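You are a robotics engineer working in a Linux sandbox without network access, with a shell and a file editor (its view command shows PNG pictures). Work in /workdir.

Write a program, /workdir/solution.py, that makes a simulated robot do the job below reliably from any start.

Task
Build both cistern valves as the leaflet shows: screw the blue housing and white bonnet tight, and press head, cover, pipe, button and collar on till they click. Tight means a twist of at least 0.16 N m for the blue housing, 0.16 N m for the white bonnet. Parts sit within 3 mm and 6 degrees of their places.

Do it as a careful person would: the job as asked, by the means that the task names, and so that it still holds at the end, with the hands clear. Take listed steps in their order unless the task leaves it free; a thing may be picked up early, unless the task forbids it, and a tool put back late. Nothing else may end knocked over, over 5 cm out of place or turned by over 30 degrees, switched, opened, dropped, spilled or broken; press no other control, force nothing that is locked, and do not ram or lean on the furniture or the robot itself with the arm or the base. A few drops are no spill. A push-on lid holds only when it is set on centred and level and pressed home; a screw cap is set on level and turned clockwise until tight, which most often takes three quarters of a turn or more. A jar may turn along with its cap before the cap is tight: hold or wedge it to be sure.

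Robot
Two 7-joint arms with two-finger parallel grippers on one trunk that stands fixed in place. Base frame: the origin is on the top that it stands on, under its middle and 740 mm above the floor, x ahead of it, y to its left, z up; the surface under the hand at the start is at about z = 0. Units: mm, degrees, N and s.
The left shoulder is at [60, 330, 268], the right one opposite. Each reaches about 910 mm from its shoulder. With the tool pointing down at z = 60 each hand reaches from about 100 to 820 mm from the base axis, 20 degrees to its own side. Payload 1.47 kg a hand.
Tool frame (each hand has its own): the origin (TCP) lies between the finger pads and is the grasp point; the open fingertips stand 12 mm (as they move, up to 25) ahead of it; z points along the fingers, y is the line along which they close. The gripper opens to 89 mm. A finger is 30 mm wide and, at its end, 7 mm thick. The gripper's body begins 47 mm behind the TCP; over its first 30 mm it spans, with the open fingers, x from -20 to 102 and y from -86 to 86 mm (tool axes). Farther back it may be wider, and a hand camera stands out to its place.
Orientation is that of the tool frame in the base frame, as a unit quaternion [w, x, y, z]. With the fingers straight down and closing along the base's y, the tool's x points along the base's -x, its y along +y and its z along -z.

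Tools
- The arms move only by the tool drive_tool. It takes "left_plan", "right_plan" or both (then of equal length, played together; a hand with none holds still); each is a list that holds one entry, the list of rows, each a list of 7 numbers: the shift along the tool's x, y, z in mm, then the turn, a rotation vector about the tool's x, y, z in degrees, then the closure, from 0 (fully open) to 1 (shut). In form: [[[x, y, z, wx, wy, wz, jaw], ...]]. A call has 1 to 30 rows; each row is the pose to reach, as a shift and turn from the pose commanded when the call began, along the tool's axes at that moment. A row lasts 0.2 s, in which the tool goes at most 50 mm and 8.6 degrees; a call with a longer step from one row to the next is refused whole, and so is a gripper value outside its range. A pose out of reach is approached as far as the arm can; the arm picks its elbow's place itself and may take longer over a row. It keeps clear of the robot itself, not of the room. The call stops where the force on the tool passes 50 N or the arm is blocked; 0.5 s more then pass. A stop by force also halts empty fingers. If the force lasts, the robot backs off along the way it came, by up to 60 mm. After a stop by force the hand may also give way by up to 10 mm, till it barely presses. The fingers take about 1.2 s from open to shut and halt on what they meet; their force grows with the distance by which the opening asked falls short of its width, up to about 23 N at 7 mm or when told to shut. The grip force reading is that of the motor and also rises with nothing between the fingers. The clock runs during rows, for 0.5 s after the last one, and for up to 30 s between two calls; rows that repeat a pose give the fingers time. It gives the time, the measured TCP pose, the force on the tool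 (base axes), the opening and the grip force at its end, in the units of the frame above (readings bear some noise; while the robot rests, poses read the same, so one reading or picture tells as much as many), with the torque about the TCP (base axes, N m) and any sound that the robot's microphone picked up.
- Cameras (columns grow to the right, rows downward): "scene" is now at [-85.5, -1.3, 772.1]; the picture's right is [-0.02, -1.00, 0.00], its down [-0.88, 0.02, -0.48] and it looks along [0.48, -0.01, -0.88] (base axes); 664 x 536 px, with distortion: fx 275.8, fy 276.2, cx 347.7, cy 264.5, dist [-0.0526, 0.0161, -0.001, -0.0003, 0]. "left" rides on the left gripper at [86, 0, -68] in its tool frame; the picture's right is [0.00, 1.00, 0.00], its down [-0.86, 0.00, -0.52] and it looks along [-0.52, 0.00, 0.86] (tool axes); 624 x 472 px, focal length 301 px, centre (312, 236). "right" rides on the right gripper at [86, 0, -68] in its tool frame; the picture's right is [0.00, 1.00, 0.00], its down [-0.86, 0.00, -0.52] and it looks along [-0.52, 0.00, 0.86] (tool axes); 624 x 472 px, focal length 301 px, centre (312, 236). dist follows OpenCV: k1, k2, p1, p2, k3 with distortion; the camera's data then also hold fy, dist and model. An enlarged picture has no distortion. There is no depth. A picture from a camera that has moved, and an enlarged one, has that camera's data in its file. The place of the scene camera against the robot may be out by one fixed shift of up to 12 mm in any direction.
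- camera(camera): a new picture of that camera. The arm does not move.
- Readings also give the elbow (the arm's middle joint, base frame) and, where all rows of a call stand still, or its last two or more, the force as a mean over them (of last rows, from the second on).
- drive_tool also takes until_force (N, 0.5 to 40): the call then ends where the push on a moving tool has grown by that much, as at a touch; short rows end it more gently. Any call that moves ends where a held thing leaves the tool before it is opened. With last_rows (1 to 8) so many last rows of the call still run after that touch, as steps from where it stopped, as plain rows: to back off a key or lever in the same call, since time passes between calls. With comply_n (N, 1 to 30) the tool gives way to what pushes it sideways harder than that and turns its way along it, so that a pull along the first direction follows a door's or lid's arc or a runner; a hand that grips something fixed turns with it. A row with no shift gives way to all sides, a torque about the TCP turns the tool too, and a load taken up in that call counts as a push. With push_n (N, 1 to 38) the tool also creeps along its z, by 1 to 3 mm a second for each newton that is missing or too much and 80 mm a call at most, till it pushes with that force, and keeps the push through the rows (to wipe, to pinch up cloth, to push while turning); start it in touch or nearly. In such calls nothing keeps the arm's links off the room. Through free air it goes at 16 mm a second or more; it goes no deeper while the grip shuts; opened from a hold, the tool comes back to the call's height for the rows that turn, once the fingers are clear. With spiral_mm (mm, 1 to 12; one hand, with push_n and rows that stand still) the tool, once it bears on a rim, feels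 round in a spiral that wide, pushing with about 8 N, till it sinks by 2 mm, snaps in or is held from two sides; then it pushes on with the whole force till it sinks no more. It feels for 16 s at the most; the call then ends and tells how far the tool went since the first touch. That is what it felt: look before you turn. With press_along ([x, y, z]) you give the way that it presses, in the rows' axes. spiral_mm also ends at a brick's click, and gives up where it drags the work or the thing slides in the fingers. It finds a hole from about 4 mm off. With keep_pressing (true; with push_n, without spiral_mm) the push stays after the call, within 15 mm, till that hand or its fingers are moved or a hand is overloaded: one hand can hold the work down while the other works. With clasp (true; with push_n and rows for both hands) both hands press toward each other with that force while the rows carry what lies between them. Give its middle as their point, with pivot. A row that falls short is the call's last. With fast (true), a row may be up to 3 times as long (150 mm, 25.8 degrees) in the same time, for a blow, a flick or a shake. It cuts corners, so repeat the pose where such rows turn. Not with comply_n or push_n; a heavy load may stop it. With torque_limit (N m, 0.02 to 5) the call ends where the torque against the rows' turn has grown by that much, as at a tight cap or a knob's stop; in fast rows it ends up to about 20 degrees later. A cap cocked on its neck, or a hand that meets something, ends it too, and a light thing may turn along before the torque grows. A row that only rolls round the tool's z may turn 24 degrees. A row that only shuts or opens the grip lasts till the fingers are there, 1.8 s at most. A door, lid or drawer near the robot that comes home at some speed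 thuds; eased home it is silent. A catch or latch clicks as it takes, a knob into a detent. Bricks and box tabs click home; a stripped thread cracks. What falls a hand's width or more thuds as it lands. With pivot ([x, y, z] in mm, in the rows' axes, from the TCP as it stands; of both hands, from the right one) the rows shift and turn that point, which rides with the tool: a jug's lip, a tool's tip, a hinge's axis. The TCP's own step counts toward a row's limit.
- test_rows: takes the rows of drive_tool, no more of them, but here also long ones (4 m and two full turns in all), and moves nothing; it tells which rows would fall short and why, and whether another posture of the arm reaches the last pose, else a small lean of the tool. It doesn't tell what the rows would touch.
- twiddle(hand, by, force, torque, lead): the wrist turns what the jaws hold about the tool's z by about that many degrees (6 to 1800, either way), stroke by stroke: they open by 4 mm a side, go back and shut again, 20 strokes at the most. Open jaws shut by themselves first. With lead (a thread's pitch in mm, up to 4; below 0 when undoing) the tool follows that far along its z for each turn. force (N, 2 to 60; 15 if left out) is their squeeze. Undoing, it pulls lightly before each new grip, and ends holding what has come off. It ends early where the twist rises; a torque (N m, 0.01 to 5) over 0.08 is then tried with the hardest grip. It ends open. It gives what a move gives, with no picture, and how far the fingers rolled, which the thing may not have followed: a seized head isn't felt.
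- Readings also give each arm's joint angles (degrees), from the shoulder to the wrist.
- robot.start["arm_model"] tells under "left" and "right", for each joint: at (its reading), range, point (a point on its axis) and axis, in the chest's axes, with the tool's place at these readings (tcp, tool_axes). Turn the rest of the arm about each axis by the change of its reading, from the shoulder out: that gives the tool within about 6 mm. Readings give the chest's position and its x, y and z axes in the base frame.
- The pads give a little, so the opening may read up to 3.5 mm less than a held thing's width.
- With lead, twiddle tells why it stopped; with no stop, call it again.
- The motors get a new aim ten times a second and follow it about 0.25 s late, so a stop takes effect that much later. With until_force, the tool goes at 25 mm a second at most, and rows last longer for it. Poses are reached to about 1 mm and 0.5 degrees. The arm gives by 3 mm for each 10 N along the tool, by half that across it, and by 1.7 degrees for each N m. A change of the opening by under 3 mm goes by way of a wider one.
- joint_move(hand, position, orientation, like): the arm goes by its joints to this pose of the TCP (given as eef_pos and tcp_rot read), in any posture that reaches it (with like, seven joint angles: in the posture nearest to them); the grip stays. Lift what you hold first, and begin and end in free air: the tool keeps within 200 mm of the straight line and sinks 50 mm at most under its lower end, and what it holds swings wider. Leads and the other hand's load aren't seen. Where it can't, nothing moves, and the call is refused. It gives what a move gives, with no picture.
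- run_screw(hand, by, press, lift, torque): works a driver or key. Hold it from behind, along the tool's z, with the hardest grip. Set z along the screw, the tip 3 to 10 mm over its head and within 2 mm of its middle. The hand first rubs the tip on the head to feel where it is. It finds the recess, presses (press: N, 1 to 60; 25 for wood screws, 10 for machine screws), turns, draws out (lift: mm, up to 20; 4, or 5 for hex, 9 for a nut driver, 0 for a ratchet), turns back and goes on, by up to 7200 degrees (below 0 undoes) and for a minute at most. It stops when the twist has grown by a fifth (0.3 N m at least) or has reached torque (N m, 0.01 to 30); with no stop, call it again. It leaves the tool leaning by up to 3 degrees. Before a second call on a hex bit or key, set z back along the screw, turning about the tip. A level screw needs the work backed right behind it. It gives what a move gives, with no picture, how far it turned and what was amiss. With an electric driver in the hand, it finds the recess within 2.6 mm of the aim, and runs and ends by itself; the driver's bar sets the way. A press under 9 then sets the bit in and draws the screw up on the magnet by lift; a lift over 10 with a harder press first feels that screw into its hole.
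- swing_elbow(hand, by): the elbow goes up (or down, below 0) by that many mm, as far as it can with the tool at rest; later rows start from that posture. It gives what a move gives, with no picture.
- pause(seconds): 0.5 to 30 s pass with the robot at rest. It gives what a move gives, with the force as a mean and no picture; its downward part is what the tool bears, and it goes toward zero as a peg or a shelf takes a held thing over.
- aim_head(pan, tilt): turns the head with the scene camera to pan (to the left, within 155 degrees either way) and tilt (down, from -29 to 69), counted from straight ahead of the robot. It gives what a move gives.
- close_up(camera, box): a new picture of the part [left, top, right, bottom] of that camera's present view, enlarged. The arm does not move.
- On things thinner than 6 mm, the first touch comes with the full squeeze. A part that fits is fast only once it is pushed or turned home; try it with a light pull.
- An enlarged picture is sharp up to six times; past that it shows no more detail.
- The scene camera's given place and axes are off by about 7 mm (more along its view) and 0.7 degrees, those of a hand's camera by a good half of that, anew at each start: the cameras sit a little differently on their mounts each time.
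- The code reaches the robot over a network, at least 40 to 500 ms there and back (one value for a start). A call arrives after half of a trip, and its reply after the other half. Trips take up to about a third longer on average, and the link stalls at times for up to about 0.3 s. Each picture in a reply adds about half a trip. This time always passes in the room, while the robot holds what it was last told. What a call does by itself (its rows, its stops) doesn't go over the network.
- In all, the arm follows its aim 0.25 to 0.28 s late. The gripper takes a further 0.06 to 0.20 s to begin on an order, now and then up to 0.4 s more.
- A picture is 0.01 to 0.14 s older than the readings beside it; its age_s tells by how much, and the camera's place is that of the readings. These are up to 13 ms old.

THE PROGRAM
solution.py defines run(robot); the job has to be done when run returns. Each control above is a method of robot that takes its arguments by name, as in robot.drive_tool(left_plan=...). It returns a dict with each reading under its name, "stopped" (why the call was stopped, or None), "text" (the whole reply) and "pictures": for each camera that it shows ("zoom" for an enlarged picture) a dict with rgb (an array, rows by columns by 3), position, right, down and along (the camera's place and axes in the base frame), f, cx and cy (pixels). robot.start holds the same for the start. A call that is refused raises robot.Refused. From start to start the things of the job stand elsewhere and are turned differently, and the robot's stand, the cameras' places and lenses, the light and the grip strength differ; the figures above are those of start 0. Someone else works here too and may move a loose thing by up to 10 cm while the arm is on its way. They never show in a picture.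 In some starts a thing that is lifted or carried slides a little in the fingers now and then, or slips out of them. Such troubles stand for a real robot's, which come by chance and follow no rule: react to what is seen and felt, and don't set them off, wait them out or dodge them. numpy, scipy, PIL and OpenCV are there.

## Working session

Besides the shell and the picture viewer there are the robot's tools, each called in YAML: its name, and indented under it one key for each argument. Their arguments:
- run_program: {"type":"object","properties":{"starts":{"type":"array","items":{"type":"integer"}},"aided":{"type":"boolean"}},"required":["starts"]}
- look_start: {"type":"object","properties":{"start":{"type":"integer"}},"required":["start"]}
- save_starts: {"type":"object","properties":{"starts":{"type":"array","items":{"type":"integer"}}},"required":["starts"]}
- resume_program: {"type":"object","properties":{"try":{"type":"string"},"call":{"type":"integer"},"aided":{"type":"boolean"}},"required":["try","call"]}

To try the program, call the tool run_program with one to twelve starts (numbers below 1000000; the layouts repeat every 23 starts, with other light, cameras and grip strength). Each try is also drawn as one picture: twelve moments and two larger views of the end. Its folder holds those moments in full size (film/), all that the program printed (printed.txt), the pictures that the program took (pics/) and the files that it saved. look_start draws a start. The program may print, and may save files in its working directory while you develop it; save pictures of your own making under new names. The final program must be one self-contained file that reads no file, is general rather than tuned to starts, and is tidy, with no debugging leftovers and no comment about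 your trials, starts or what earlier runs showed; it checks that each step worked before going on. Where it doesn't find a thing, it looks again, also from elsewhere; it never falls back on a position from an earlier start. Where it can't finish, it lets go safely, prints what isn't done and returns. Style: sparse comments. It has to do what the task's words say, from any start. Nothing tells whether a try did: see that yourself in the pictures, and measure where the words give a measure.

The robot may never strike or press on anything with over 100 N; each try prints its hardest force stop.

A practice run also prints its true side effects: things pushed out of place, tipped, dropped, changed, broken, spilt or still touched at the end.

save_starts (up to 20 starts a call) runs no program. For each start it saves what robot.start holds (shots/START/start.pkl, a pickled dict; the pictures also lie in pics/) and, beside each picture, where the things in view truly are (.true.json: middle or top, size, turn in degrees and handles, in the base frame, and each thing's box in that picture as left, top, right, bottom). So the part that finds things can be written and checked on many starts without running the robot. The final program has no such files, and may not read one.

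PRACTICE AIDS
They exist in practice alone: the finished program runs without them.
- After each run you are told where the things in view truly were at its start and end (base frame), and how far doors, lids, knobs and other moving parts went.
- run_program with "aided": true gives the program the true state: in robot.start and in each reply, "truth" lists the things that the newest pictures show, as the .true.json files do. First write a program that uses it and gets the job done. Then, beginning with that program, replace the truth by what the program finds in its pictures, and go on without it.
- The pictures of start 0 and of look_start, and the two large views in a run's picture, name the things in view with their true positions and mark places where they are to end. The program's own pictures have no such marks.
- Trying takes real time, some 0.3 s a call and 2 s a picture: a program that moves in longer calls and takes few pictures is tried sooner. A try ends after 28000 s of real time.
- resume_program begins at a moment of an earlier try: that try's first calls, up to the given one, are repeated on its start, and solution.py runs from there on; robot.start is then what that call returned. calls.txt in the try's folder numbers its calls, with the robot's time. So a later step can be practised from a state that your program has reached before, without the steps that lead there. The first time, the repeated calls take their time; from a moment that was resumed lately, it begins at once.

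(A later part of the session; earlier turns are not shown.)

```bash
cd /workdir; cut -c1-400 $(ls -d runs/* | tail -1)/printed.txt
```

```text
bonnet right clear 67.9 58.0 yaw -81 -40
MOVED
bonnet right clear 22.8 58.0 yaw -74 -40
  gripped: t199.1 p[471.1, -249.8, 34.6] F[-0.7, -0.7, 0.8] T[0.01, 0.0, 0.01] w41.5 g22.1 []
   foot [295.1 -92.7 164.2]
   truth [295.0, -94.0, 187.0] 1 [164.0, 210.0] -173.0
  spiral: t207.8 p[294.7, -94.7, 176.5] F[-1.0, 0.2, 0.7] T[-0.02, -0.01, 0.05] w41.5 g22.6 ['the right tool went since the first touch: [-0.3, -1.0, -10.0]', 'stopped in row 1 (right hand): it sank and bears again, or is held from two sides; the commanded pose is now the measured one']
   foot [294.8 -94.7 141.9]
   truth [295.0, -95.0, 165.0] 0 [142.0, 188.0] -174.0
  twiddle: t250.5 p[295.2, -95.3, 170.8] F[-0.5, -0.9, 0.7] T[-0.01, 0.04, 0.01] w61.3 g0.0 ['fingers rolled: 720.0', 'strokes: 5']
   foot [295.3 -95.8 136.2]
   truth [295.0, -95.0, 159.0] 0 [136.0, 182.0] -175.0
  twiddle: t288.7 p[296.1, -94.6, 167.9] F[-0.2, -0.2, -0.3] T[0.0, 0.01, 0.01] w61.6 g0.2 ['fingers rolled: 344.0', 'strokes: 5', 'stopped: the twist at the wrist rose to the torque asked for']
   foot [296.4 -95.  133.3]
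   truth [295.0, -95.0, 156.0] 0 [133.0, 179.0] -174.0
   truth [295.0, -95.0, 156.0] 0 [133.0, 179.0] -174.0
housing left clear 104.3 16.4 yaw 62 61
  gripped: t301.7 p[194.5, 272.4, 103.2] F[0.3, 0.0, -0.5] T[0.0, -0.02, -0.01] w55.8 g22.9 []
   foot [294.9  10.  147. ]
   truth [295.0, 10.0, 206.0] 0 [147.0, 265.0] 37.0
  spiral: t320.4 p[292.2, 5.1, 170.6] F[-0.6, -0.1, -0.1] T[0.03, 0.03, -0.01] w55.8 g22.5 []
   foot [294.8   9.6  67.4]
   truth [295.0, 10.0, 126.0] 0 [67.0, 185.0] 37.0
   truth [295.0, 10.0, 98.0] 0 [39.0, 157.0] 38.0
  twiddle: t374.6 p[295.3, 10.4, 136.4] F[0.4, 0.2, -0.5] T[0.04, 0.0, -0.02] w69.9 g0.0 ['fingers rolled: 720.0', 'strokes: 5']
   foot [295.8  11.4  32.6]
   truth [295.0, 10.0, 92.0] 0 [33.0, 151.0] 39.0
  twiddle: t410.6 p[295.0, 9.2, 135.1] F[-0.4, 0.5, -0.4] T[0.02, -0.01, -0.01] w69.9 g0.1 ['fingers rolled: 345.0', 'strokes: 4', 'stopped: the twist at the wrist rose to the torque asked for']
   foot [296.2  10.9  31.3]
   truth [295.0, 10.0, 89.0] 0 [30.0, 148.0] 46.0
   truth [295.0, 10.0, 89.0] 0 [30.0, 148.0] 46.0
cover right clear 8.6 47.4 yaw -2 -40
  gripped: t426.9 p[369.9, -44.9, 27.4] F[-0.2, -0.6, 0.3] T[0.0, -0.05, -0.01] w38.0 g23.7 []
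   foot [294.  -94.1 177.2]
   truth [294.0, -94.0, 186.0] 0 [177.0, 195.0] 139.0
  spiral: t433.7 p[293.9, -94.2, 196.3] F[0.3, -0.2, 1.0] T[-0.01, -0.04, -0.03] w38.0 g22.9 ['the right tool went since the first touch: [-0.1, -0.6, -0.8]', 'heard: snap', 'stopped in row 1 (right hand): it sank and bears again, or is held from two sides; the commanded pose is now the measured one']
   foot [294.7 -94.8 168.9]
   truth [295.0, -95.0, 178.0] 0 [169.0, 187.0] 139.0
  push16: t435.4 p[294.1, -94.1, 195.4] F[-4.9, -5.3, 15.5] T[-0.16, 0.11, 0.0] w38.0 g22.9 []
   foot [294.9 -94.7 168. ]
  push24: t437.1 p[294.0, -94.0, 192.9] F[-8.4, -8.5, 23.0] T[-0.28, 0.22, 0.04] w38.0 g22.5 []
   foot [294.8 -94.7 165.5]
  push32: t438.7 p[294.1, -94.0, 192.7] F[-11.0, -11.2, 31.1] T[-0.39, 0.26, 0.02] w38.0 g22.6 []
   foot [294.9 -94.7 165.3]
   truth [295.0, -95.0, 178.0] 0 [169.0, 187.0] 139.0
head left clear 29.5 35.6 yaw 53 31
  gripped: t454.8 p[470.2, 78.8, 32.8] F[-0.6, 0.0, 2.6] T[0.01, -0.01, 0.02] w56.1 g22.3 []
   foot [295.4   9.8 152. ]
   truth [296.0, 10.0, 167.0] 0 [152.0, 182.0] -67.0
  spiral: t461.3 p[295.4, 10.1, 172.7] F[0.9, -0.8, -0.1] T[0.07, 0.03, 0.06] w56.2 g22.0 ['the left tool went since the first touch: [-0.7, 0.2, -1.0]', 'heard: snap', 'stopped in row 1 (left hand): it sank and bears again, or is held from two sides; the commanded pose is now the measured one']
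   foot [294.9  10.  139.9]
   truth [295.0, 10.0, 155.0] 0 [140.0, 170.0] -69.0
  push16: t463.1 p[295.6, 10.2, 170.0] F[-5.3, 7.4, 15.5] T[0.23, 0.14, 0.2] w56.2 g22.4 []
   foot [295.1  10.  137.2]
  push24: t464.7 p[296.1, 10.3, 159.4] F[-3.3, 7.3, 14.9] T[0.21, 0.12, 0.18] w55.6 g21.8 []
   foot [295.6  10.1 126.6]
  push32: t466.3 p[296.0, 10.5, 140.0] F[-6.0, 6.9, 17.1] T[0.22, 0.11, 0.19] w55.3 g21.7 []
   foot [295.5  10.4 107.2]
   truth [295.0, 10.0, 155.0] 0 [140.0, 170.0] -70.0
pipe right clear 18.0 13.3 yaw -109 -267
  gripped: t482.3 p[485.6, -118.1, 59.4] F[0.2, -1.1, 1.8] T[-0.02, 0.02, -0.02] w17.4 g22.7 []
   foot [ 295.2 -151.1   49.8]
   truth [295.0, -151.0, 80.0] 0 [50.0, 110.0] -127.0
  spiral: t493.9 p[295.3, -156.4, 89.2] F[1.3, 0.4, 0.3] T[0.02, -0.02, 0.01] w17.4 g22.9 ['the right tool went since the first touch: [-0.2, 0.3, -0.8]', 'heard: snap', 'stopped in row 1 (right hand): it sank and bears again, or is held from two sides; the commanded pose is now the measured one']
   foot [ 295.1 -149.6   29.9]
   truth [295.0, -150.0, 60.0] 0 [30.0, 90.0] -127.0
  push16: t495.7 p[295.4, -156.4, 89.1] F[-7.5, -3.1, 15.0] T[0.05, 0.19, 0.06] w17.4 g22.5 []
   foot [ 295.1 -149.4   29.8]
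  push24: t497.3 p[295.3, -155.8, 81.8] F[-8.0, -2.4, 15.3] T[0.08, 0.08, 0.09] w17.4 g23.2 []
   foot [ 295.  -148.8   22.5]
  push32: t498.9 p[295.1, -155.4, 69.1] F[-15.2, -1.6, 32.6] T[0.1, 0.31, 0.11] w17.4 g23.0 []
   foot [ 294.7 -148.4    9.8]
   truth [295.0, -150.0, 60.0] 0 [30.0, 90.0] -130.0
rod right clear 45.9 62.0 yaw -55 -30
  gripped: t514.3 p[420.3, -122.5, 115.0] F[1.1, -0.2, 0.0] T[0.03, 0.01, -0.04] w8.1 g22.7 []
   foot [295.5  10.4 175. ]
   truth [296.0, 10.0, 228.0] 0 [175.0, 281.0] -64.0
  spiral: t531.2 p[295.9, 10.3, 205.1] F[-0.1, -0.4, 2.5] T[0.01, 0.01, -0.02] w8.1 g22.7 []
   foot [294.9  11.   96.1]
   truth [296.0, 10.0, 149.0] 0 [96.0, 202.0] -64.0
   truth [296.0, 10.0, 149.0] 0 [96.0, 202.0] -64.0
spring left clear 15.0 58.5 yaw 70 31
  gripped: t545.0 p[387.5, 100.4, 30.4] F[0.1, 0.6, 0.1] T[0.02, 0.0, 0.02] w15.7 g23.3 []
   foot [294.2  11.1 206.9]
   truth [294.0, 11.0, 218.0] 1 [207.0, 229.0] -3.0
  spiral: t568.6 p[292.7, 9.0, 200.6] F[2.8, -0.9, 6.0] T[-0.01, -0.06, 0.0] w15.7 g23.0 ['the left tool went since the first touch: [-2.2, -1.1, -0.2]']
   foot [292.9   8.9 170.2]
   truth [293.0, 9.0, 181.0] 0 [170.0, 192.0] -3.0
   truth [293.0, 9.0, 181.0] 0 [170.0, 192.0] -3.0
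button left clear 44.2 56.2 yaw 29 31
  gripped: t578.1 p[180.5, 152.3, 26.5] F[-1.3, 0.0, 1.0] T[-0.01, 0.01, 0.0] w28.9 g22.5 []
   foot [294.3  10.4 205.6]
   truth [294.0, 10.0, 215.0] 1 [205.0, 224.0] 109.0
  spiral: t589.8 p[297.8, 9.9, 219.2] F[-3.2, 1.2, 1.5] T[0.04, 0.14, 0.01] w28.9 g22.8 ['the left tool went since the first touch: [1.9, 0.5, -0.7]', 'heard: snap', 'stopped in row 1 (left hand): it sank and bears again, or is held from two sides; the commanded pose is now the measured one']
   foot [297.1   9.8 192.7]
   truth [297.0, 10.0, 202.0] 1 [192.0, 211.0] 109.0
  push16: t591.5 p[298.1, 8.8, 218.7] F[-6.7, 6.1, 16.1] T[0.3, 0.28, 0.02] w28.9 g23.3 []
   foot [297.4   8.7 192.2]
  push24: t593.1 p[298.7, 9.1, 215.6] F[-6.9, 6.3, 18.7] T[0.3, 0.22, -0.01] w29.3 g22.6 []
   foot [298.1   9.  189.1]
  push32: t594.7 p[299.1, 9.3, 200.7] F[-5.3, 7.5, 20.3] T[0.23, 0.18, 0.0] w28.9 g23.2 []
   foot [298.6   9.1 174.2]
   truth [295.0, 10.0, 202.0] 1 [192.0, 211.0] 108.0
collar left clear 99 45.6 yaw 86 31
  gripped: t606.1 p[396.8, 336.2, 46.3] F[-0.6, 0.1, 0.1] T[-0.02, 0.05, -0.01] w51.7 g22.5 []
   foot [295.1  10.5 214.1]
   truth [296.0, 11.0, 235.0] 1 [214.0, 256.0] 102.0
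  spiral: t616.0 p[295.1, 10.0, 206.4] F[0.9, 0.2, 0.8] T[-0.03, -0.06, 0.01] w50.6 g21.4 ['the left tool went since the first touch: [-0.8, -0.1, -0.8]', 'heard: snap', 'stopped in row 1 (left hand): it sank and bears again, or is held from two sides; the commanded pose is now the measured one']
   foot [294.9   9.8 160.1]
   truth [295.0, 10.0, 181.0] 0 [160.0, 202.0] 102.0
  push16: t617.7 p[295.3, 9.7, 202.3] F[-3.1, 6.9, 13.4] T[0.13, 0.05, -0.13] w50.4 g20.9 []
   foot [295.2   9.4 156. ]
  push24: t619.3 p[295.6, 9.9, 192.2] F[-5.6, 9.3, 18.7] T[0.09, 0.06, -0.1] w49.8 g19.6 []
   foot [295.6   9.5 145.9]
  push32: t621.0 p[295.4, 10.0, 182.7] F[-8.1, 14.7, 33.4] T[0.33, 0.21, -0.09] w50.4 g20.8 []
   foot [295.3   9.7 136.4]
   truth [295.0, 10.0, 181.0] 0 [160.0, 202.0] 106.0
```

```bash
cd /workdir && ls -la . dev runs && cat dev/p1.py
```

```text
.:
total 44
drwxr-xr-x  7 agent agent  4096 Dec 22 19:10 .
drwxr-xr-x 22 root  root   4096 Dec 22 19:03 ..
drwxr-xr-x  2 agent agent  4096 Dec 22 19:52 dev
drwxr-xr-x  2 agent agent  4096 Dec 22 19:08 pics
drwxr-xr-x 14 agent agent  4096 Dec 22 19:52 runs
drwxr-xr-x 22 agent agent  4096 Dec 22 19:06 shots
-rw-r--r--  1 agent agent 13016 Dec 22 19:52 solution.py
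drwxr-xr-x  3 agent agent  4096 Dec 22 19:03 start0

dev:
total 152
drwxr-xr-x 2 agent agent  4096 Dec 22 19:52 .
drwxr-xr-x 7 agent agent  4096 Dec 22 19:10 ..
-rw-r--r-- 1 agent agent  2228 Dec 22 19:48 awk.pkl
-rw-r--r-- 1 agent agent  1846 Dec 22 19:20 ba.pkl
-rw-r--r-- 1 agent agent  5330 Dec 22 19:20 ba.py
-rw-r--r-- 1 agent agent  2058 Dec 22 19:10 base0.py
-rw-r--r-- 1 agent agent   821 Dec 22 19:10 e1.py
-rw-r--r-- 1 agent agent  1457 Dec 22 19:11 e2.py
-rw-r--r-- 1 agent agent   890 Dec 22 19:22 e3.py
-rw-r--r-- 1 agent agent   343 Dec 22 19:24 e4.py
-rw-r--r-- 1 agent agent   118 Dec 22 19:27 e5.py
-rw-r--r-- 1 agent agent  1062 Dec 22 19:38 e6.py
-rw-r--r-- 1 agent agent  2518 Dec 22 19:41 e7.py
-rw-r--r-- 1 agent agent  2151 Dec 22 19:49 e8.py
-rw-r--r-- 1 agent agent  3065 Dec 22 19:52 e9.py
-rw-r--r-- 1 agent agent  1687 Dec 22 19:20 fx.py
-rw-r--r-- 1 agent agent  1974 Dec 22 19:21 fx2.py
-rw-r--r-- 1 agent agent  1252 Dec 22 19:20 geo.py
-rw-r--r-- 1 agent agent   974 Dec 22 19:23 gr.py
-rw-r--r-- 1 agent agent   959 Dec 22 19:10 mont.py
-rw-r--r-- 1 agent agent  9951 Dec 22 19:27 p1.py
-rw-r--r-- 1 agent agent 53814 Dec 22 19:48 truth.pkl

runs:
total 56
drwxr-xr-x 14 agent agent 4096 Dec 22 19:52 .
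drwxr-xr-x  7 agent agent 4096 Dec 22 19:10 ..
drwxr-xr-x  4 agent agent 4096 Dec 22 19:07 002_start0
drwxr-xr-x  4 agent agent 4096 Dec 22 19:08 003_start0
drwxr-xr-x  4 agent agent 4096 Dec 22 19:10 004_start0
drwxr-xr-x  4 agent agent 4096 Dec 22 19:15 005_start0
drwxr-xr-x  4 agent agent 4096 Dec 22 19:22 006_start0
drwxr-xr-x  4 agent agent 4096 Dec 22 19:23 007_start0
drwxr-xr-x  4 agent agent 4096 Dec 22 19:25 008_start0
drwxr-xr-x  4 agent agent 4096 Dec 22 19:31 009_start0
drwxr-xr-x  4 agent agent 4096 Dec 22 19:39 010_start0
drwxr-xr-x  4 agent agent 4096 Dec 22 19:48 011_start0
drwxr-xr-x  4 agent agent 4096 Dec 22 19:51 012_start0
drwxr-xr-x  4 agent agent 4096 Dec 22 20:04 013_start0
import numpy as np, pickle, time, cv2
from scipy.spatial.transform import Rotation as Rot
UP=np.array([0,0,1.])
SIDE={'left':1,'right':-1}
SH={h:np.array([60,330.*s]) for h,s in SIDE.items()}
def attitude(yaw,tilt=0):
    return Rot.from_euler('z',yaw,degrees=True).as_matrix()@np.diag([-1.,1,-1])@Rot.from_euler('y',tilt,degrees=True).as_matrix()
def tip(w): return np.sqrt(55**2-(w/2-9)**2)-29.8
def azim(h,p): return np.degrees(np.arctan2(p[1]-SH[h][1],p[0]-SH[h][0]))
def unwrap(h,p,yaw):
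    mid=azim(h,p)+180*SIDE[h]
    return mid+(yaw-mid+180)%360-180
def boxes(w):
    t=tip(w); a=w/2
    half=[(-16,16,a,a+7,t-40,t),(-9,9,a,a+14,t-42,t-9),(-15,15,a,a+21,t-60,t-40),(-12,12,a,a+34,t-80,t-52),(-9,9,a,min(a+52,87),t-100,t-61)]
    return np.array(half+[(-22,31,0,54,-80,-46),(-37,38,0,54,-160,-80),(-58,-30,0,16,-121,-79),(73,111,0,14,-101,-64),(35,90,0,6,-128,-86),(-48,48,0,48,-330,-150)],float)
def clearance(cloud,p,R,w):
    q=(cloud-p)@R; q[:,1]=abs(q[:,1]); B=boxes(w)
    if not len(q): return 99
    d=np.maximum(B[None,:,0::2]-q[:,None],q[:,None]-B[None,:,1::2])
    return float((np.linalg.norm(np.maximum(d,0),axis=2)+np.minimum(d.max(2),0)).min())
def cyl(x,y,r,z0,z1):
    a=np.arange(max(8,int(r*1.2))); a=a*2*np.pi/len(a); z=np.linspace(z0,z1,max(2,int((z1-z0)/6)+1))
    return np.array([(x+r*np.cos(b),y+r*np.sin(b),c) for b in a for c in z]+[(x,y,z1)])
def slab(x0,x1,y0,y1,z):
    return np.array([(x,y,z) for x in np.linspace(x0,x1,int((x1-x0)/5)+1) for y in np.linspace(y0,y1,int((y1-y0)/5)+1)])
class Bot:
    def __init__(s,robot):
        s.robot=robot; s.r=robot.start; s.jaw={h:(1 if s.r[h+'_grip_force']>5 else 1-s.r[h+'_gripper_width']/89) for h in SIDE}; s.log=[]; s.truth={}; s.note(s.r)
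        s.jaw={h:float(np.clip(j,0,1)) for h,j in s.jaw.items()}
    def note(s,r):
        for t in r.get('truth') or []: s.truth[t['name']]=t
    def call(s,name,**k):
        r=getattr(s.robot,name)(**k)
        if 'left_eef_pos' in r: s.r=r
        return r
    def pose(s,h):
        q=s.r[h+'_tcp_rot']
        return np.array(s.r[h+'_eef_pos']),Rot.from_quat(q[1:]+q[:1]).as_matrix()
    def state(s,h):
        p,R=s.pose(h); yaw=np.degrees(np.arctan2(-R[0,1],R[1,1])); mid=azim(h,p)+SIDE[h]*(180+s.r[h+'_joint angles'][6])
        return p,mid+(yaw-mid+180)%360-180,np.degrees(np.arctan2(R[2,0],-R[2,2]))
    def drive(s,h,poses,jaw=None,**k):
        if jaw is not None: s.jaw[h]=float(jaw)
        while poses:
            p0,R0=s.pose(h); rows=[]
            for p,R in poses[:30]:
                w=Rot.from_matrix(R0.T@R).as_rotvec(degrees=True)
                if np.linalg.norm(w)>165: break
                rows.append([*(R0.T@(p-p0)).tolist(),*w.tolist(),s.jaw[h]])
            poses=poses[len(rows):]
            r=s.call('drive_tool',**{h+'_plan':[rows]},**k)
            if r['stopped']: break
        return r
    def line(s,h,p,R,step=35):
        p0,R0=s.pose(h); w=Rot.from_matrix(R0.T@R).as_rotvec()
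        n=int(max(1,np.ceil(np.linalg.norm(p-p0)/step),np.ceil(np.degrees(np.linalg.norm(w))/7)))
        return [(p0+(p-p0)*i/n,R0@Rot.from_rotvec(w*i/n).as_matrix()) for i in range(1,n+1)]
    def go(s,h,p,R,jaw=None,step=35,**k): return s.drive(h,s.line(h,np.array(p,float),R,step),jaw,**k)
    def travel(s,h,p,yaw,tilt,zs,jaw=None):
        p0,y0,t0=s.state(h); yaw=unwrap(h,p,yaw)
        pol=lambda p,z,y,t: np.array([np.linalg.norm(p[:2]-SH[h]),azim(h,p),z,y,t])
        K=[pol(p0,p0[2],y0,t0),pol(p0,max(zs,p0[2]),y0,t0),pol(p,max(zs,p[2]),yaw,tilt),pol(p,p[2],yaw,tilt)]; poses=[]
        for a,b in zip(K,K[1:]):
            d=b-a; n=int(np.ceil(max(np.linalg.norm([d[0],np.radians(d[1])*max(a[0],b[0]),d[2]])/42,np.hypot(d[3],d[4])/7.5)))
            for i in range(1,n+1):
                r,az,z,y,t=a+d*i/n; poses.append((np.array([*(SH[h]+r*np.array([np.cos(np.radians(az)),np.sin(np.radians(az))])),z]),attitude(y,t)))
        r=s.drive(h,poses,jaw)
        if r['stopped']: print('TRAVEL STOP',r['stopped'])
    def settle(s,h,p,R,n=4):
        es=[]
        for i in range(n):
            p0,R0=s.pose(h); e=np.linalg.norm(p-p0); a=np.degrees(Rot.from_matrix(R0.T@R).magnitude()); es.append((round(e,2),round(a,2)))
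            if e<.25 and a<.2: break
            s.go(h,p,R)
        print('   settle',[(float(a),float(b)) for a,b in es])
    def grip(s,h,jaw):
        s.jaw[h]=float(jaw); return s.call('drive_tool',**{h+'_plan':[[[0,0,0,0,0,0,float(jaw)]]]})
    def shot(s,h,tag,box=None):
        if box is None: r=s.robot.camera(camera=h); pic=r['pictures'][h]
        else: r=s.robot.close_up(camera=h,box=[int(round(b)) for b in box]); pic=r['pictures']['zoom']
        s.note(r)
        s.log.append(dict(tag=tag,hand=h,pic=pic,read={k:v for k,v in s.r.items() if k not in('pictures','arm_model')},truth=r.get('truth')))
        return pic
    def save(s): pickle.dump(s.log,open('log.pkl','wb'))
    def say(s,h,tag):
        r=s.r; extra=[l for l in r['text'].split('\n') if not l.startswith(('left','right','chest','head','time_s'))]
        print(f"  {tag}: t{r['time_s']} p{r[h+'_eef_pos']} F{r[h+'_contact_force']} T{r[h+'_torque']} w{r[h+'_gripper_width']} g{r[h+'_grip_force']}",extra)
ST={'seal':[(21.5,9)],'piston':[(21,6),(12,87)],'yellow':[(21.5,30)],'teal':[(27,45)],'diaphragm':[(12.5,9)],'strainer':[(6,34)],'housing':[(28.5,20),(28,118)],'head':[(24,9),(28.5,20),(16,30)],
'button':[(15,18)],'collar':[(21,34),(26,42)],'bonnet':[(21,36),(12,46)],'cover':[(19,18)],'pipe':[(13.5,12),(9,60)],'spring':[(8,22)],'rod':[(4,106)]}
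TN={'seal':'black flush seal','piston':'white piston','yellow':'yellow float','teal':'teal float','diaphragm':'red diaphragm','strainer':'brass strainer','housing':'blue housing','head':'grey valve head','button':'chrome push button','collar':'button collar','bonnet':'white bonnet','cover':'green cover','pipe':'purple refill pipe','spring':'button spring','rod':'orange push rod'}
POS={'seal':(285.94,101.29),'piston':(448.14,223.9),'yellow':(361.89,196.53),'teal':(236.15,-252.59),'diaphragm':(185.71,-54.68),'strainer':(194.87,61.81),'housing':(189.64,275.22),'head':(469.55,78.73),'button':(179.89,152.32),'collar':(396.65,336.27),'bonnet':(463.44,-299.73),'cover':(370.91,-44.18),'pipe':(483.66,-124.14),'spring':(387.72,100.17),'rod':(419.52,-121.63)}
POST={'flush':(294.7,10.25),'fill':(294.7,-94.65),'nip':(294.7,-149.7)}
#        post, width, tips above foot, entry z, seat z, mode
JOB={'seal':('flush',43,1.2,95,46,'set'),'teal':('fill',54,22,145,60,'set'),'strainer':('fill',12,20,145,120,'set'),'piston':('flush',24,55,95,55,'set'),
'diaphragm':('fill',25,1.2,154,145,'set'),'yellow':('flush',43,15,142,61,'set'),'bonnet':('fill',42,10,154,127,'screw'),'housing':('flush',56,82,142,30,'screw'),
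'cover':('fill',38,3,173,163,'press'),'head':('flush',57,10,148,139,'press'),'pipe':('nip',18,35,46,30,'press'),'rod':('flush',8,84,169,95,'set'),
'spring':('flush',16,5,201,169,'set'),'button':('flush',30,2,201,191,'press'),'collar':('flush',52,24,209,159,'press')}
def stack(n,xy,z):
    zs=[0]+[b for a,b in ST[n]]
    return np.concatenate([cyl(*xy,r,z+zs[i],z+zs[i+1]) for i,(r,_) in enumerate(ST[n])])
def world(done,skip,post=None):
    C=[slab(245,345,-175,75,30),slab(402,438,-205,-94,22)]
    if post!='fill': C+=[cyl(*POST['fill'],18,30,60),cyl(*POST['fill'],13,60,145)]
    if post!='flush': C+=[cyl(*POST['flush'],23,30,46),cyl(*POST['flush'],5,46,95)]
    if post!='nip': C+=[cyl(*POST['nip'],5.5,30,46)]
    for n in ST:
        if n in done:
            if JOB[n][0]!=post: C.append(stack(n,POST[JOB[n][0]],JOB[n][4]))
        elif n!=skip: C.append(stack(n,POS[n],6 if n=='rod' else 0))
    return np.concatenate(C)
def offset(n,tilt):
    _,w,tz,*_=JOB[n]; R=attitude(0,tilt); t=tip(w)
    if tilt==0: return np.array([0,0,tz+t])
    return np.array([0,0,tz+5])-R@np.array([0,0,t-5])
def best_yaw(h,cloud,xyz,n,tilt,w):
    c=cloud[np.linalg.norm(cloud[:,:2]-xyz[:2],axis=1)<190]; out=[]
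    for rel in range(25,340,10):
        yaw=azim(h,xyz)+SIDE[h]*rel; p=xyz+Rot.from_euler('z',yaw,degrees=True).apply(offset(n,tilt))
        cl=clearance(c,p,attitude(yaw,tilt),w); out.append((min(cl,15)-abs(rel-90)/60,cl,yaw,p))
    return max(out,key=lambda o:o[0])[1:]
def do(b,n,done,h=None,finish=None):
    post,w,tz,entry,seat,mode=JOB[n]; z0=6 if n=='rod' else 0
    src=np.array([*POS[n],z0]); dst=np.array([*POST[post],seat]); h=h or ('left' if src[1]>0 else 'right'); o='left' if h=='right' else 'right'
    tilt=-20 if n=='pipe' else 0
    if abs(b.pose(o)[0][1])<440: b.travel(o,np.array([330,SIDE[o]*480,330.]),azim(o,[330,SIDE[o]*480])+SIDE[o]*90,0,330)
    cl,yaw,p=best_yaw(h,world(done,n),src,n,tilt,w+12); cl2,yaw2,p2=best_yaw(h,world(done,n,post),dst,n,tilt,w+10)
    print(n,h,'clear',round(cl,1),round(cl2,1),'yaw',round(yaw),round(yaw2))
    R=attitude(yaw,tilt); R2=attitude(yaw2,tilt)
    b.travel(h,p+UP*max(70,ST[n][-1][1]-tz+30),yaw,tilt,270,jaw=1-(w+12)/89)
    b.shot(h,n+' hover',[156,140,468,376])
    b.settle(h,p+UP*(ST[n][-1][1]-tz+6),R); b.go(h,p+UP*2,R,step=15); b.settle(h,p,R)
    b.grip(h,1); b.say(h,'gripped'); b.shot(h,n+' gripped',[156,170,468,406])
    pg,Rg=b.pose(h); rel=Rg.T@(src-pg); Rrel=Rg.T@R
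    hover=np.array([*POST[post],entry+6])-R2@rel
    b.travel(h,hover,yaw2,tilt,225+(p-src)[2]); b.settle(h,hover,R2); b.say(h,'hover')
    b.shot(h,n+' carried',[156,170,468,406]); print('   truth',b.truth[TN[n]]['centre'],b.truth[TN[n]]['tilt'])
    goal=dst-R2@rel
    if n=='strainer': goal[2]=146+25
    r=b.go(h,goal-UP*(2 if n!='strainer' else 0),R2,step=5,until_force=4); b.say(h,'down'); print('   foot z',(b.pose(h)[0]+b.pose(h)[1]@rel).round(1))
    if finish: finish(b,h,rel)
    b.shot(h,n+' seated',[156,170,468,406])
    b.grip(h,1-(w+10)/89); b.say(h,'open')
    pp,RR=b.pose(h); b.go(h,[*pp[:2],max(pp[2]+60,entry+60)],RR); b.shot(h,n+' placed',[156,140,468,376]); print('   truth',b.truth[TN[n]]['centre'],b.truth[TN[n]]['tilt'])
    done.append(n)
```

```bash
cd /workdir && cat dev/e9.py && cat dev/e7.py && cat dev/e8.py
```

```text
JOB.update({'diaphragm':('fill',25,1.5,159,145,'set'),'strainer':('fill',12,18,145,125,'set'),'bonnet':('fill',42,10,159,127,'screw')})
def foot(b,h,rel): p,R=b.pose(h); return (p+R@rel).round(1)
def tr(b,n): t=b.truth[TN[n]]; print('   truth',t['centre'],t['tilt'],t['foot_top_z'],t['yaw'])
def still(b,h,n=1,**k): return b.call('drive_tool',**{h+'_plan':[[[0,0,0,0,0,0,b.jaw[h]]]*n]},**k)
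def do(b,n,done,h=None):
    post,w,tz,entry,seat,mode=JOB[n]; z0=6 if n=='rod' else 0
    src=np.array([*POS[n],z0]); dst=np.array([*POST[post],seat]); h=h or ('left' if src[1]>0 else 'right'); o='left' if h=='right' else 'right'
    tilt=-20 if n in('pipe','housing') else 0
    if abs(b.pose(o)[0][1])<440: b.travel(o,np.array([330,SIDE[o]*480,330.]),azim(o,[330,SIDE[o]*480])+SIDE[o]*90,0,330)
    cl,yaw,p=best_yaw(h,world(done,n),src,n,tilt,w+12); cl2,yaw2,p2=best_yaw(h,world(done,n,post),dst,n,tilt,w+10)
    print(n,h,'clear',round(cl,1),round(cl2,1),'yaw',round(yaw),round(yaw2))
    if n=='housing': yaw=azim(h,src)+180; p=src+Rot.from_euler('z',yaw,degrees=True).apply(offset(n,tilt))
    R=attitude(yaw,tilt); R2=attitude(yaw2,tilt)
    b.travel(h,p+UP*max(70,ST[n][-1][1]-tz+30),yaw,tilt,270,jaw=1-(w+12)/89)
    b.shot(h,n+' hover',[156,140,468,376])
    c=np.array(b.truth[TN[n]]['centre'][:2])
    if np.linalg.norm(c-src[:2])>3: print('MOVED'); POS[n]=tuple(c); return do(b,n,done,h)
    b.go(h,p+UP*4,R,step=20); b.go(h,p,R)
    b.grip(h,1); b.say(h,'gripped'); b.shot(h,n+' gripped',[156,170,468,406])
    pg,Rg=b.pose(h); rel=Rg.T@(src-pg); rel[1]=0
    hover=np.array([*POST[post],entry+5])-R2@rel
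    b.travel(h,hover+UP*4,yaw2,tilt,225+(p-src)[2]); b.go(h,hover,R2); print('   foot',foot(b,h,rel))
    b.shot(h,n+' carried',[156,170,468,406]); tr(b,n)
    down=(R2.T@-UP).tolist()
    still(b,h,push_n={'set':8,'screw':6,'press':10}[mode],spiral_mm=3,press_along=down); b.say(h,'spiral'); print('   foot',foot(b,h,rel))
    b.shot(h,n+' in',[156,170,468,406]); tr(b,n)
    if mode=='press':
        for f in (16,24,32):
            r=still(b,h,5,push_n=f,press_along=down); b.say(h,f'push{f}'); print('   foot',foot(b,h,rel))
            if 'click' in r['text']: break
    if mode=='screw':
        if tilt:
            b.grip(h,1-(w+16)/89); pp,RR=b.pose(h); b.go(h,pp+UP*60,RR); b.shot(h,n+' left',[156,140,468,376]); tr(b,n)
            q=np.array([*POST[post],b.truth[TN[n]]['foot_top_z'][0]])+offset(n,0); b.travel(h,q,azim(h,q)+SIDE[h]*90,0,260); rel=np.array([0,0,offset(n,0)[2]])
        for i in range(3):
            r=b.call('twiddle',hand=h,by=720,force=20,torque=0.22,lead=3); b.say(h,'twiddle'); print('   foot',foot(b,h,rel))
            b.shot(h,n+' turned',[156,170,468,406]); tr(b,n)
            if r['stopped'] or 'twist' in r['text']: break
    b.grip(h,1-(w+10)/89)
    pp,RR=b.pose(h); b.go(h,[*pp[:2],max(pp[2]+60,entry+60)],RR); b.shot(h,n+' placed',[156,140,468,376]); tr(b,n)
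    done.append(n)
def run(robot):
    b=Bot(robot); done=list(JOB)[:6]
    try:
        for n in list(JOB)[6:]: do(b,n,done)
    finally: b.save()
JOB.update({'diaphragm':('fill',25,1.5,159,145,'set'),'strainer':('fill',12,18,145,125,'set'),'bonnet':('fill',42,10,159,127,'screw')})
def foot(b,h,rel): p,R=b.pose(h); return (p+R@rel).round(1)
def tr(b,n): t=b.truth[TN[n]]; print('   truth',t['centre'],t['tilt'],t['foot_top_z'],t['yaw'])
def still(b,h,n=1,**k): return b.call('drive_tool',**{h+'_plan':[[[0,0,0,0,0,0,b.jaw[h]]]*n]},**k)
def do(b,n,done,h=None):
    post,w,tz,entry,seat,mode=JOB[n]; z0=6 if n=='rod' else 0
    src=np.array([*POS[n],z0]); dst=np.array([*POST[post],seat]); h=h or ('left' if src[1]>0 else 'right'); o='left' if h=='right' else 'right'
    tilt=-20 if n=='pipe' else 0
    if abs(b.pose(o)[0][1])<440: b.travel(o,np.array([330,SIDE[o]*480,330.]),azim(o,[330,SIDE[o]*480])+SIDE[o]*90,0,330)
    cl,yaw,p=best_yaw(h,world(done,n),src,n,tilt,w+12); cl2,yaw2,p2=best_yaw(h,world(done,n,post),dst,n,tilt,w+10)
    print(n,h,'clear',round(cl,1),round(cl2,1),'yaw',round(yaw),round(yaw2))
    R=attitude(yaw,tilt); R2=attitude(yaw2,tilt)
    b.travel(h,p+UP*max(70,ST[n][-1][1]-tz+30),yaw,tilt,270,jaw=1-(w+12)/89)
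    b.shot(h,n+' hover',[156,140,468,376])
    b.go(h,p+UP*4,R,step=20); b.go(h,p,R)
    b.grip(h,1); b.say(h,'gripped'); b.shot(h,n+' gripped',[156,170,468,406])
    pg,Rg=b.pose(h); rel=Rg.T@(src-pg); rel[1]=0
    hover=np.array([*POST[post],entry+5])-R2@rel
    b.travel(h,hover+UP*4,yaw2,tilt,225+(p-src)[2]); b.go(h,hover,R2); print('   foot',foot(b,h,rel))
    b.shot(h,n+' carried',[156,170,468,406]); tr(b,n)
    down=(R2.T@-UP).tolist()
    still(b,h,push_n={'set':8,'screw':6,'press':10}[mode],spiral_mm=3,press_along=down); b.say(h,'spiral'); print('   foot',foot(b,h,rel))
    b.shot(h,n+' in',[156,170,468,406]); tr(b,n)
    if mode=='press':
        for f in (16,24,32):
            r=still(b,h,5,push_n=f,press_along=down); b.say(h,f'push{f}'); print('   foot',foot(b,h,rel))
            if 'click' in r['text']: break
    if mode=='screw':
        for i in range(3):
            r=b.call('twiddle',hand=h,by=720,force=20,torque=0.22,lead=3); b.say(h,'twiddle'); print('   foot',foot(b,h,rel))
            b.shot(h,n+' turned',[156,170,468,406]); tr(b,n)
            if r['stopped'] or 'twist' in r['text']: break
    b.grip(h,1-(w+10)/89); b.say(h,'open')
    pp,RR=b.pose(h); b.go(h,[*pp[:2],max(pp[2]+60,entry+60)],RR); b.shot(h,n+' placed',[156,140,468,376]); tr(b,n)
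    done.append(n)
def run(robot):
    b=Bot(robot); done=[]
    try:
        for n in list(JOB)[:8]: do(b,n,done)
    finally: b.save()
import re
def test(b,h,p,yaw,tilt,zs=270):
    p0,y0,t0=b.state(h); R0=b.pose(h)[1]; yaw=unwrap(h,p,yaw)
    pol=lambda p,z,y,t: np.array([np.linalg.norm(p[:2]-SH[h]),azim(h,p),z,y,t])
    K=[pol(p0,p0[2],y0,t0),pol(p,zs,yaw,tilt),pol(p,p[2],yaw,tilt)]; rows=[]
    for a,c,n in zip(K,K[1:],(6,4)):
        for i in range(1,n+1):
            r,az,z,y,t=a+(c-a)*i/n; q=np.array([*(SH[h]+r*np.array([np.cos(np.radians(az)),np.sin(np.radians(az))])),z])
            rows.append([*(R0.T@(q-p0)).tolist(),*Rot.from_matrix(R0.T@attitude(y,t)).as_rotvec(degrees=True).tolist(),0.4])
    r=b.robot.test_rows(**{h+'_plan':[rows]})
    return r
def run(robot):
    b=Bot(robot); seen=set(); t0=time.time()
    def park(h,az,r,z=330): 
        p=np.array([*(SH[h]+r*np.array([np.cos(np.radians(az)),np.sin(np.radians(az))])),z]); b.travel(h,p,az+SIDE[h]*120,0,330)
    def row(h,xy,z,opts):
        s=''
        for rel,tilt in opts:
            p=np.array([*xy,z],float); yaw=azim(h,p)+SIDE[h]*rel
            r=test(b,h,p,yaw,tilt); t=r['text']
            if 'every row' in t: s+='   ok '
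            else:
                s+=' %2s%-3s'%(re.search(r'row (\d+)',t).group(1),re.search(r': ([a-z ]*)',t.split('(')[1]).group(1).replace('arm near the ','')[:3])
                k=re.sub(r'[\d.,]+','',t)[-110:]
                if k not in seen: seen.add(k); print('      #',t,[x for x in r if x not in('text',)][:5])
        return s
    park('right',-60,420); park('left',0,350)
    opts=[(60,0),(120,0),(180,0),(270,0),(180,15),(180,-15),(180,30),(180,-30),(150,25),(150,-25)]
    print('own',opts)
    for az in (0,-80):
      for rad in (110,140,170,200,230):
        print(az,rad,row('left',SH['left']+rad*np.array([np.cos(np.radians(az)),np.sin(np.radians(az))]),25,opts))
    print(time.time()-t0)
    opts=[(60,0),(120,0),(180,0),(240,0),(300,0)]
    park('right',45,400)
    for paz in (60,100):
      park('left',paz,450); print('far',paz,b.r['left_joint angles'])
      for xy in [(104,230),(176,300),(169,381),(180,357),(88,201),(76,195),(8,171),(25,136),(-5,103),(213,371),(96,62)]:
        print(xy,row('right',xy,25,opts))
    print(time.time()-t0)
```

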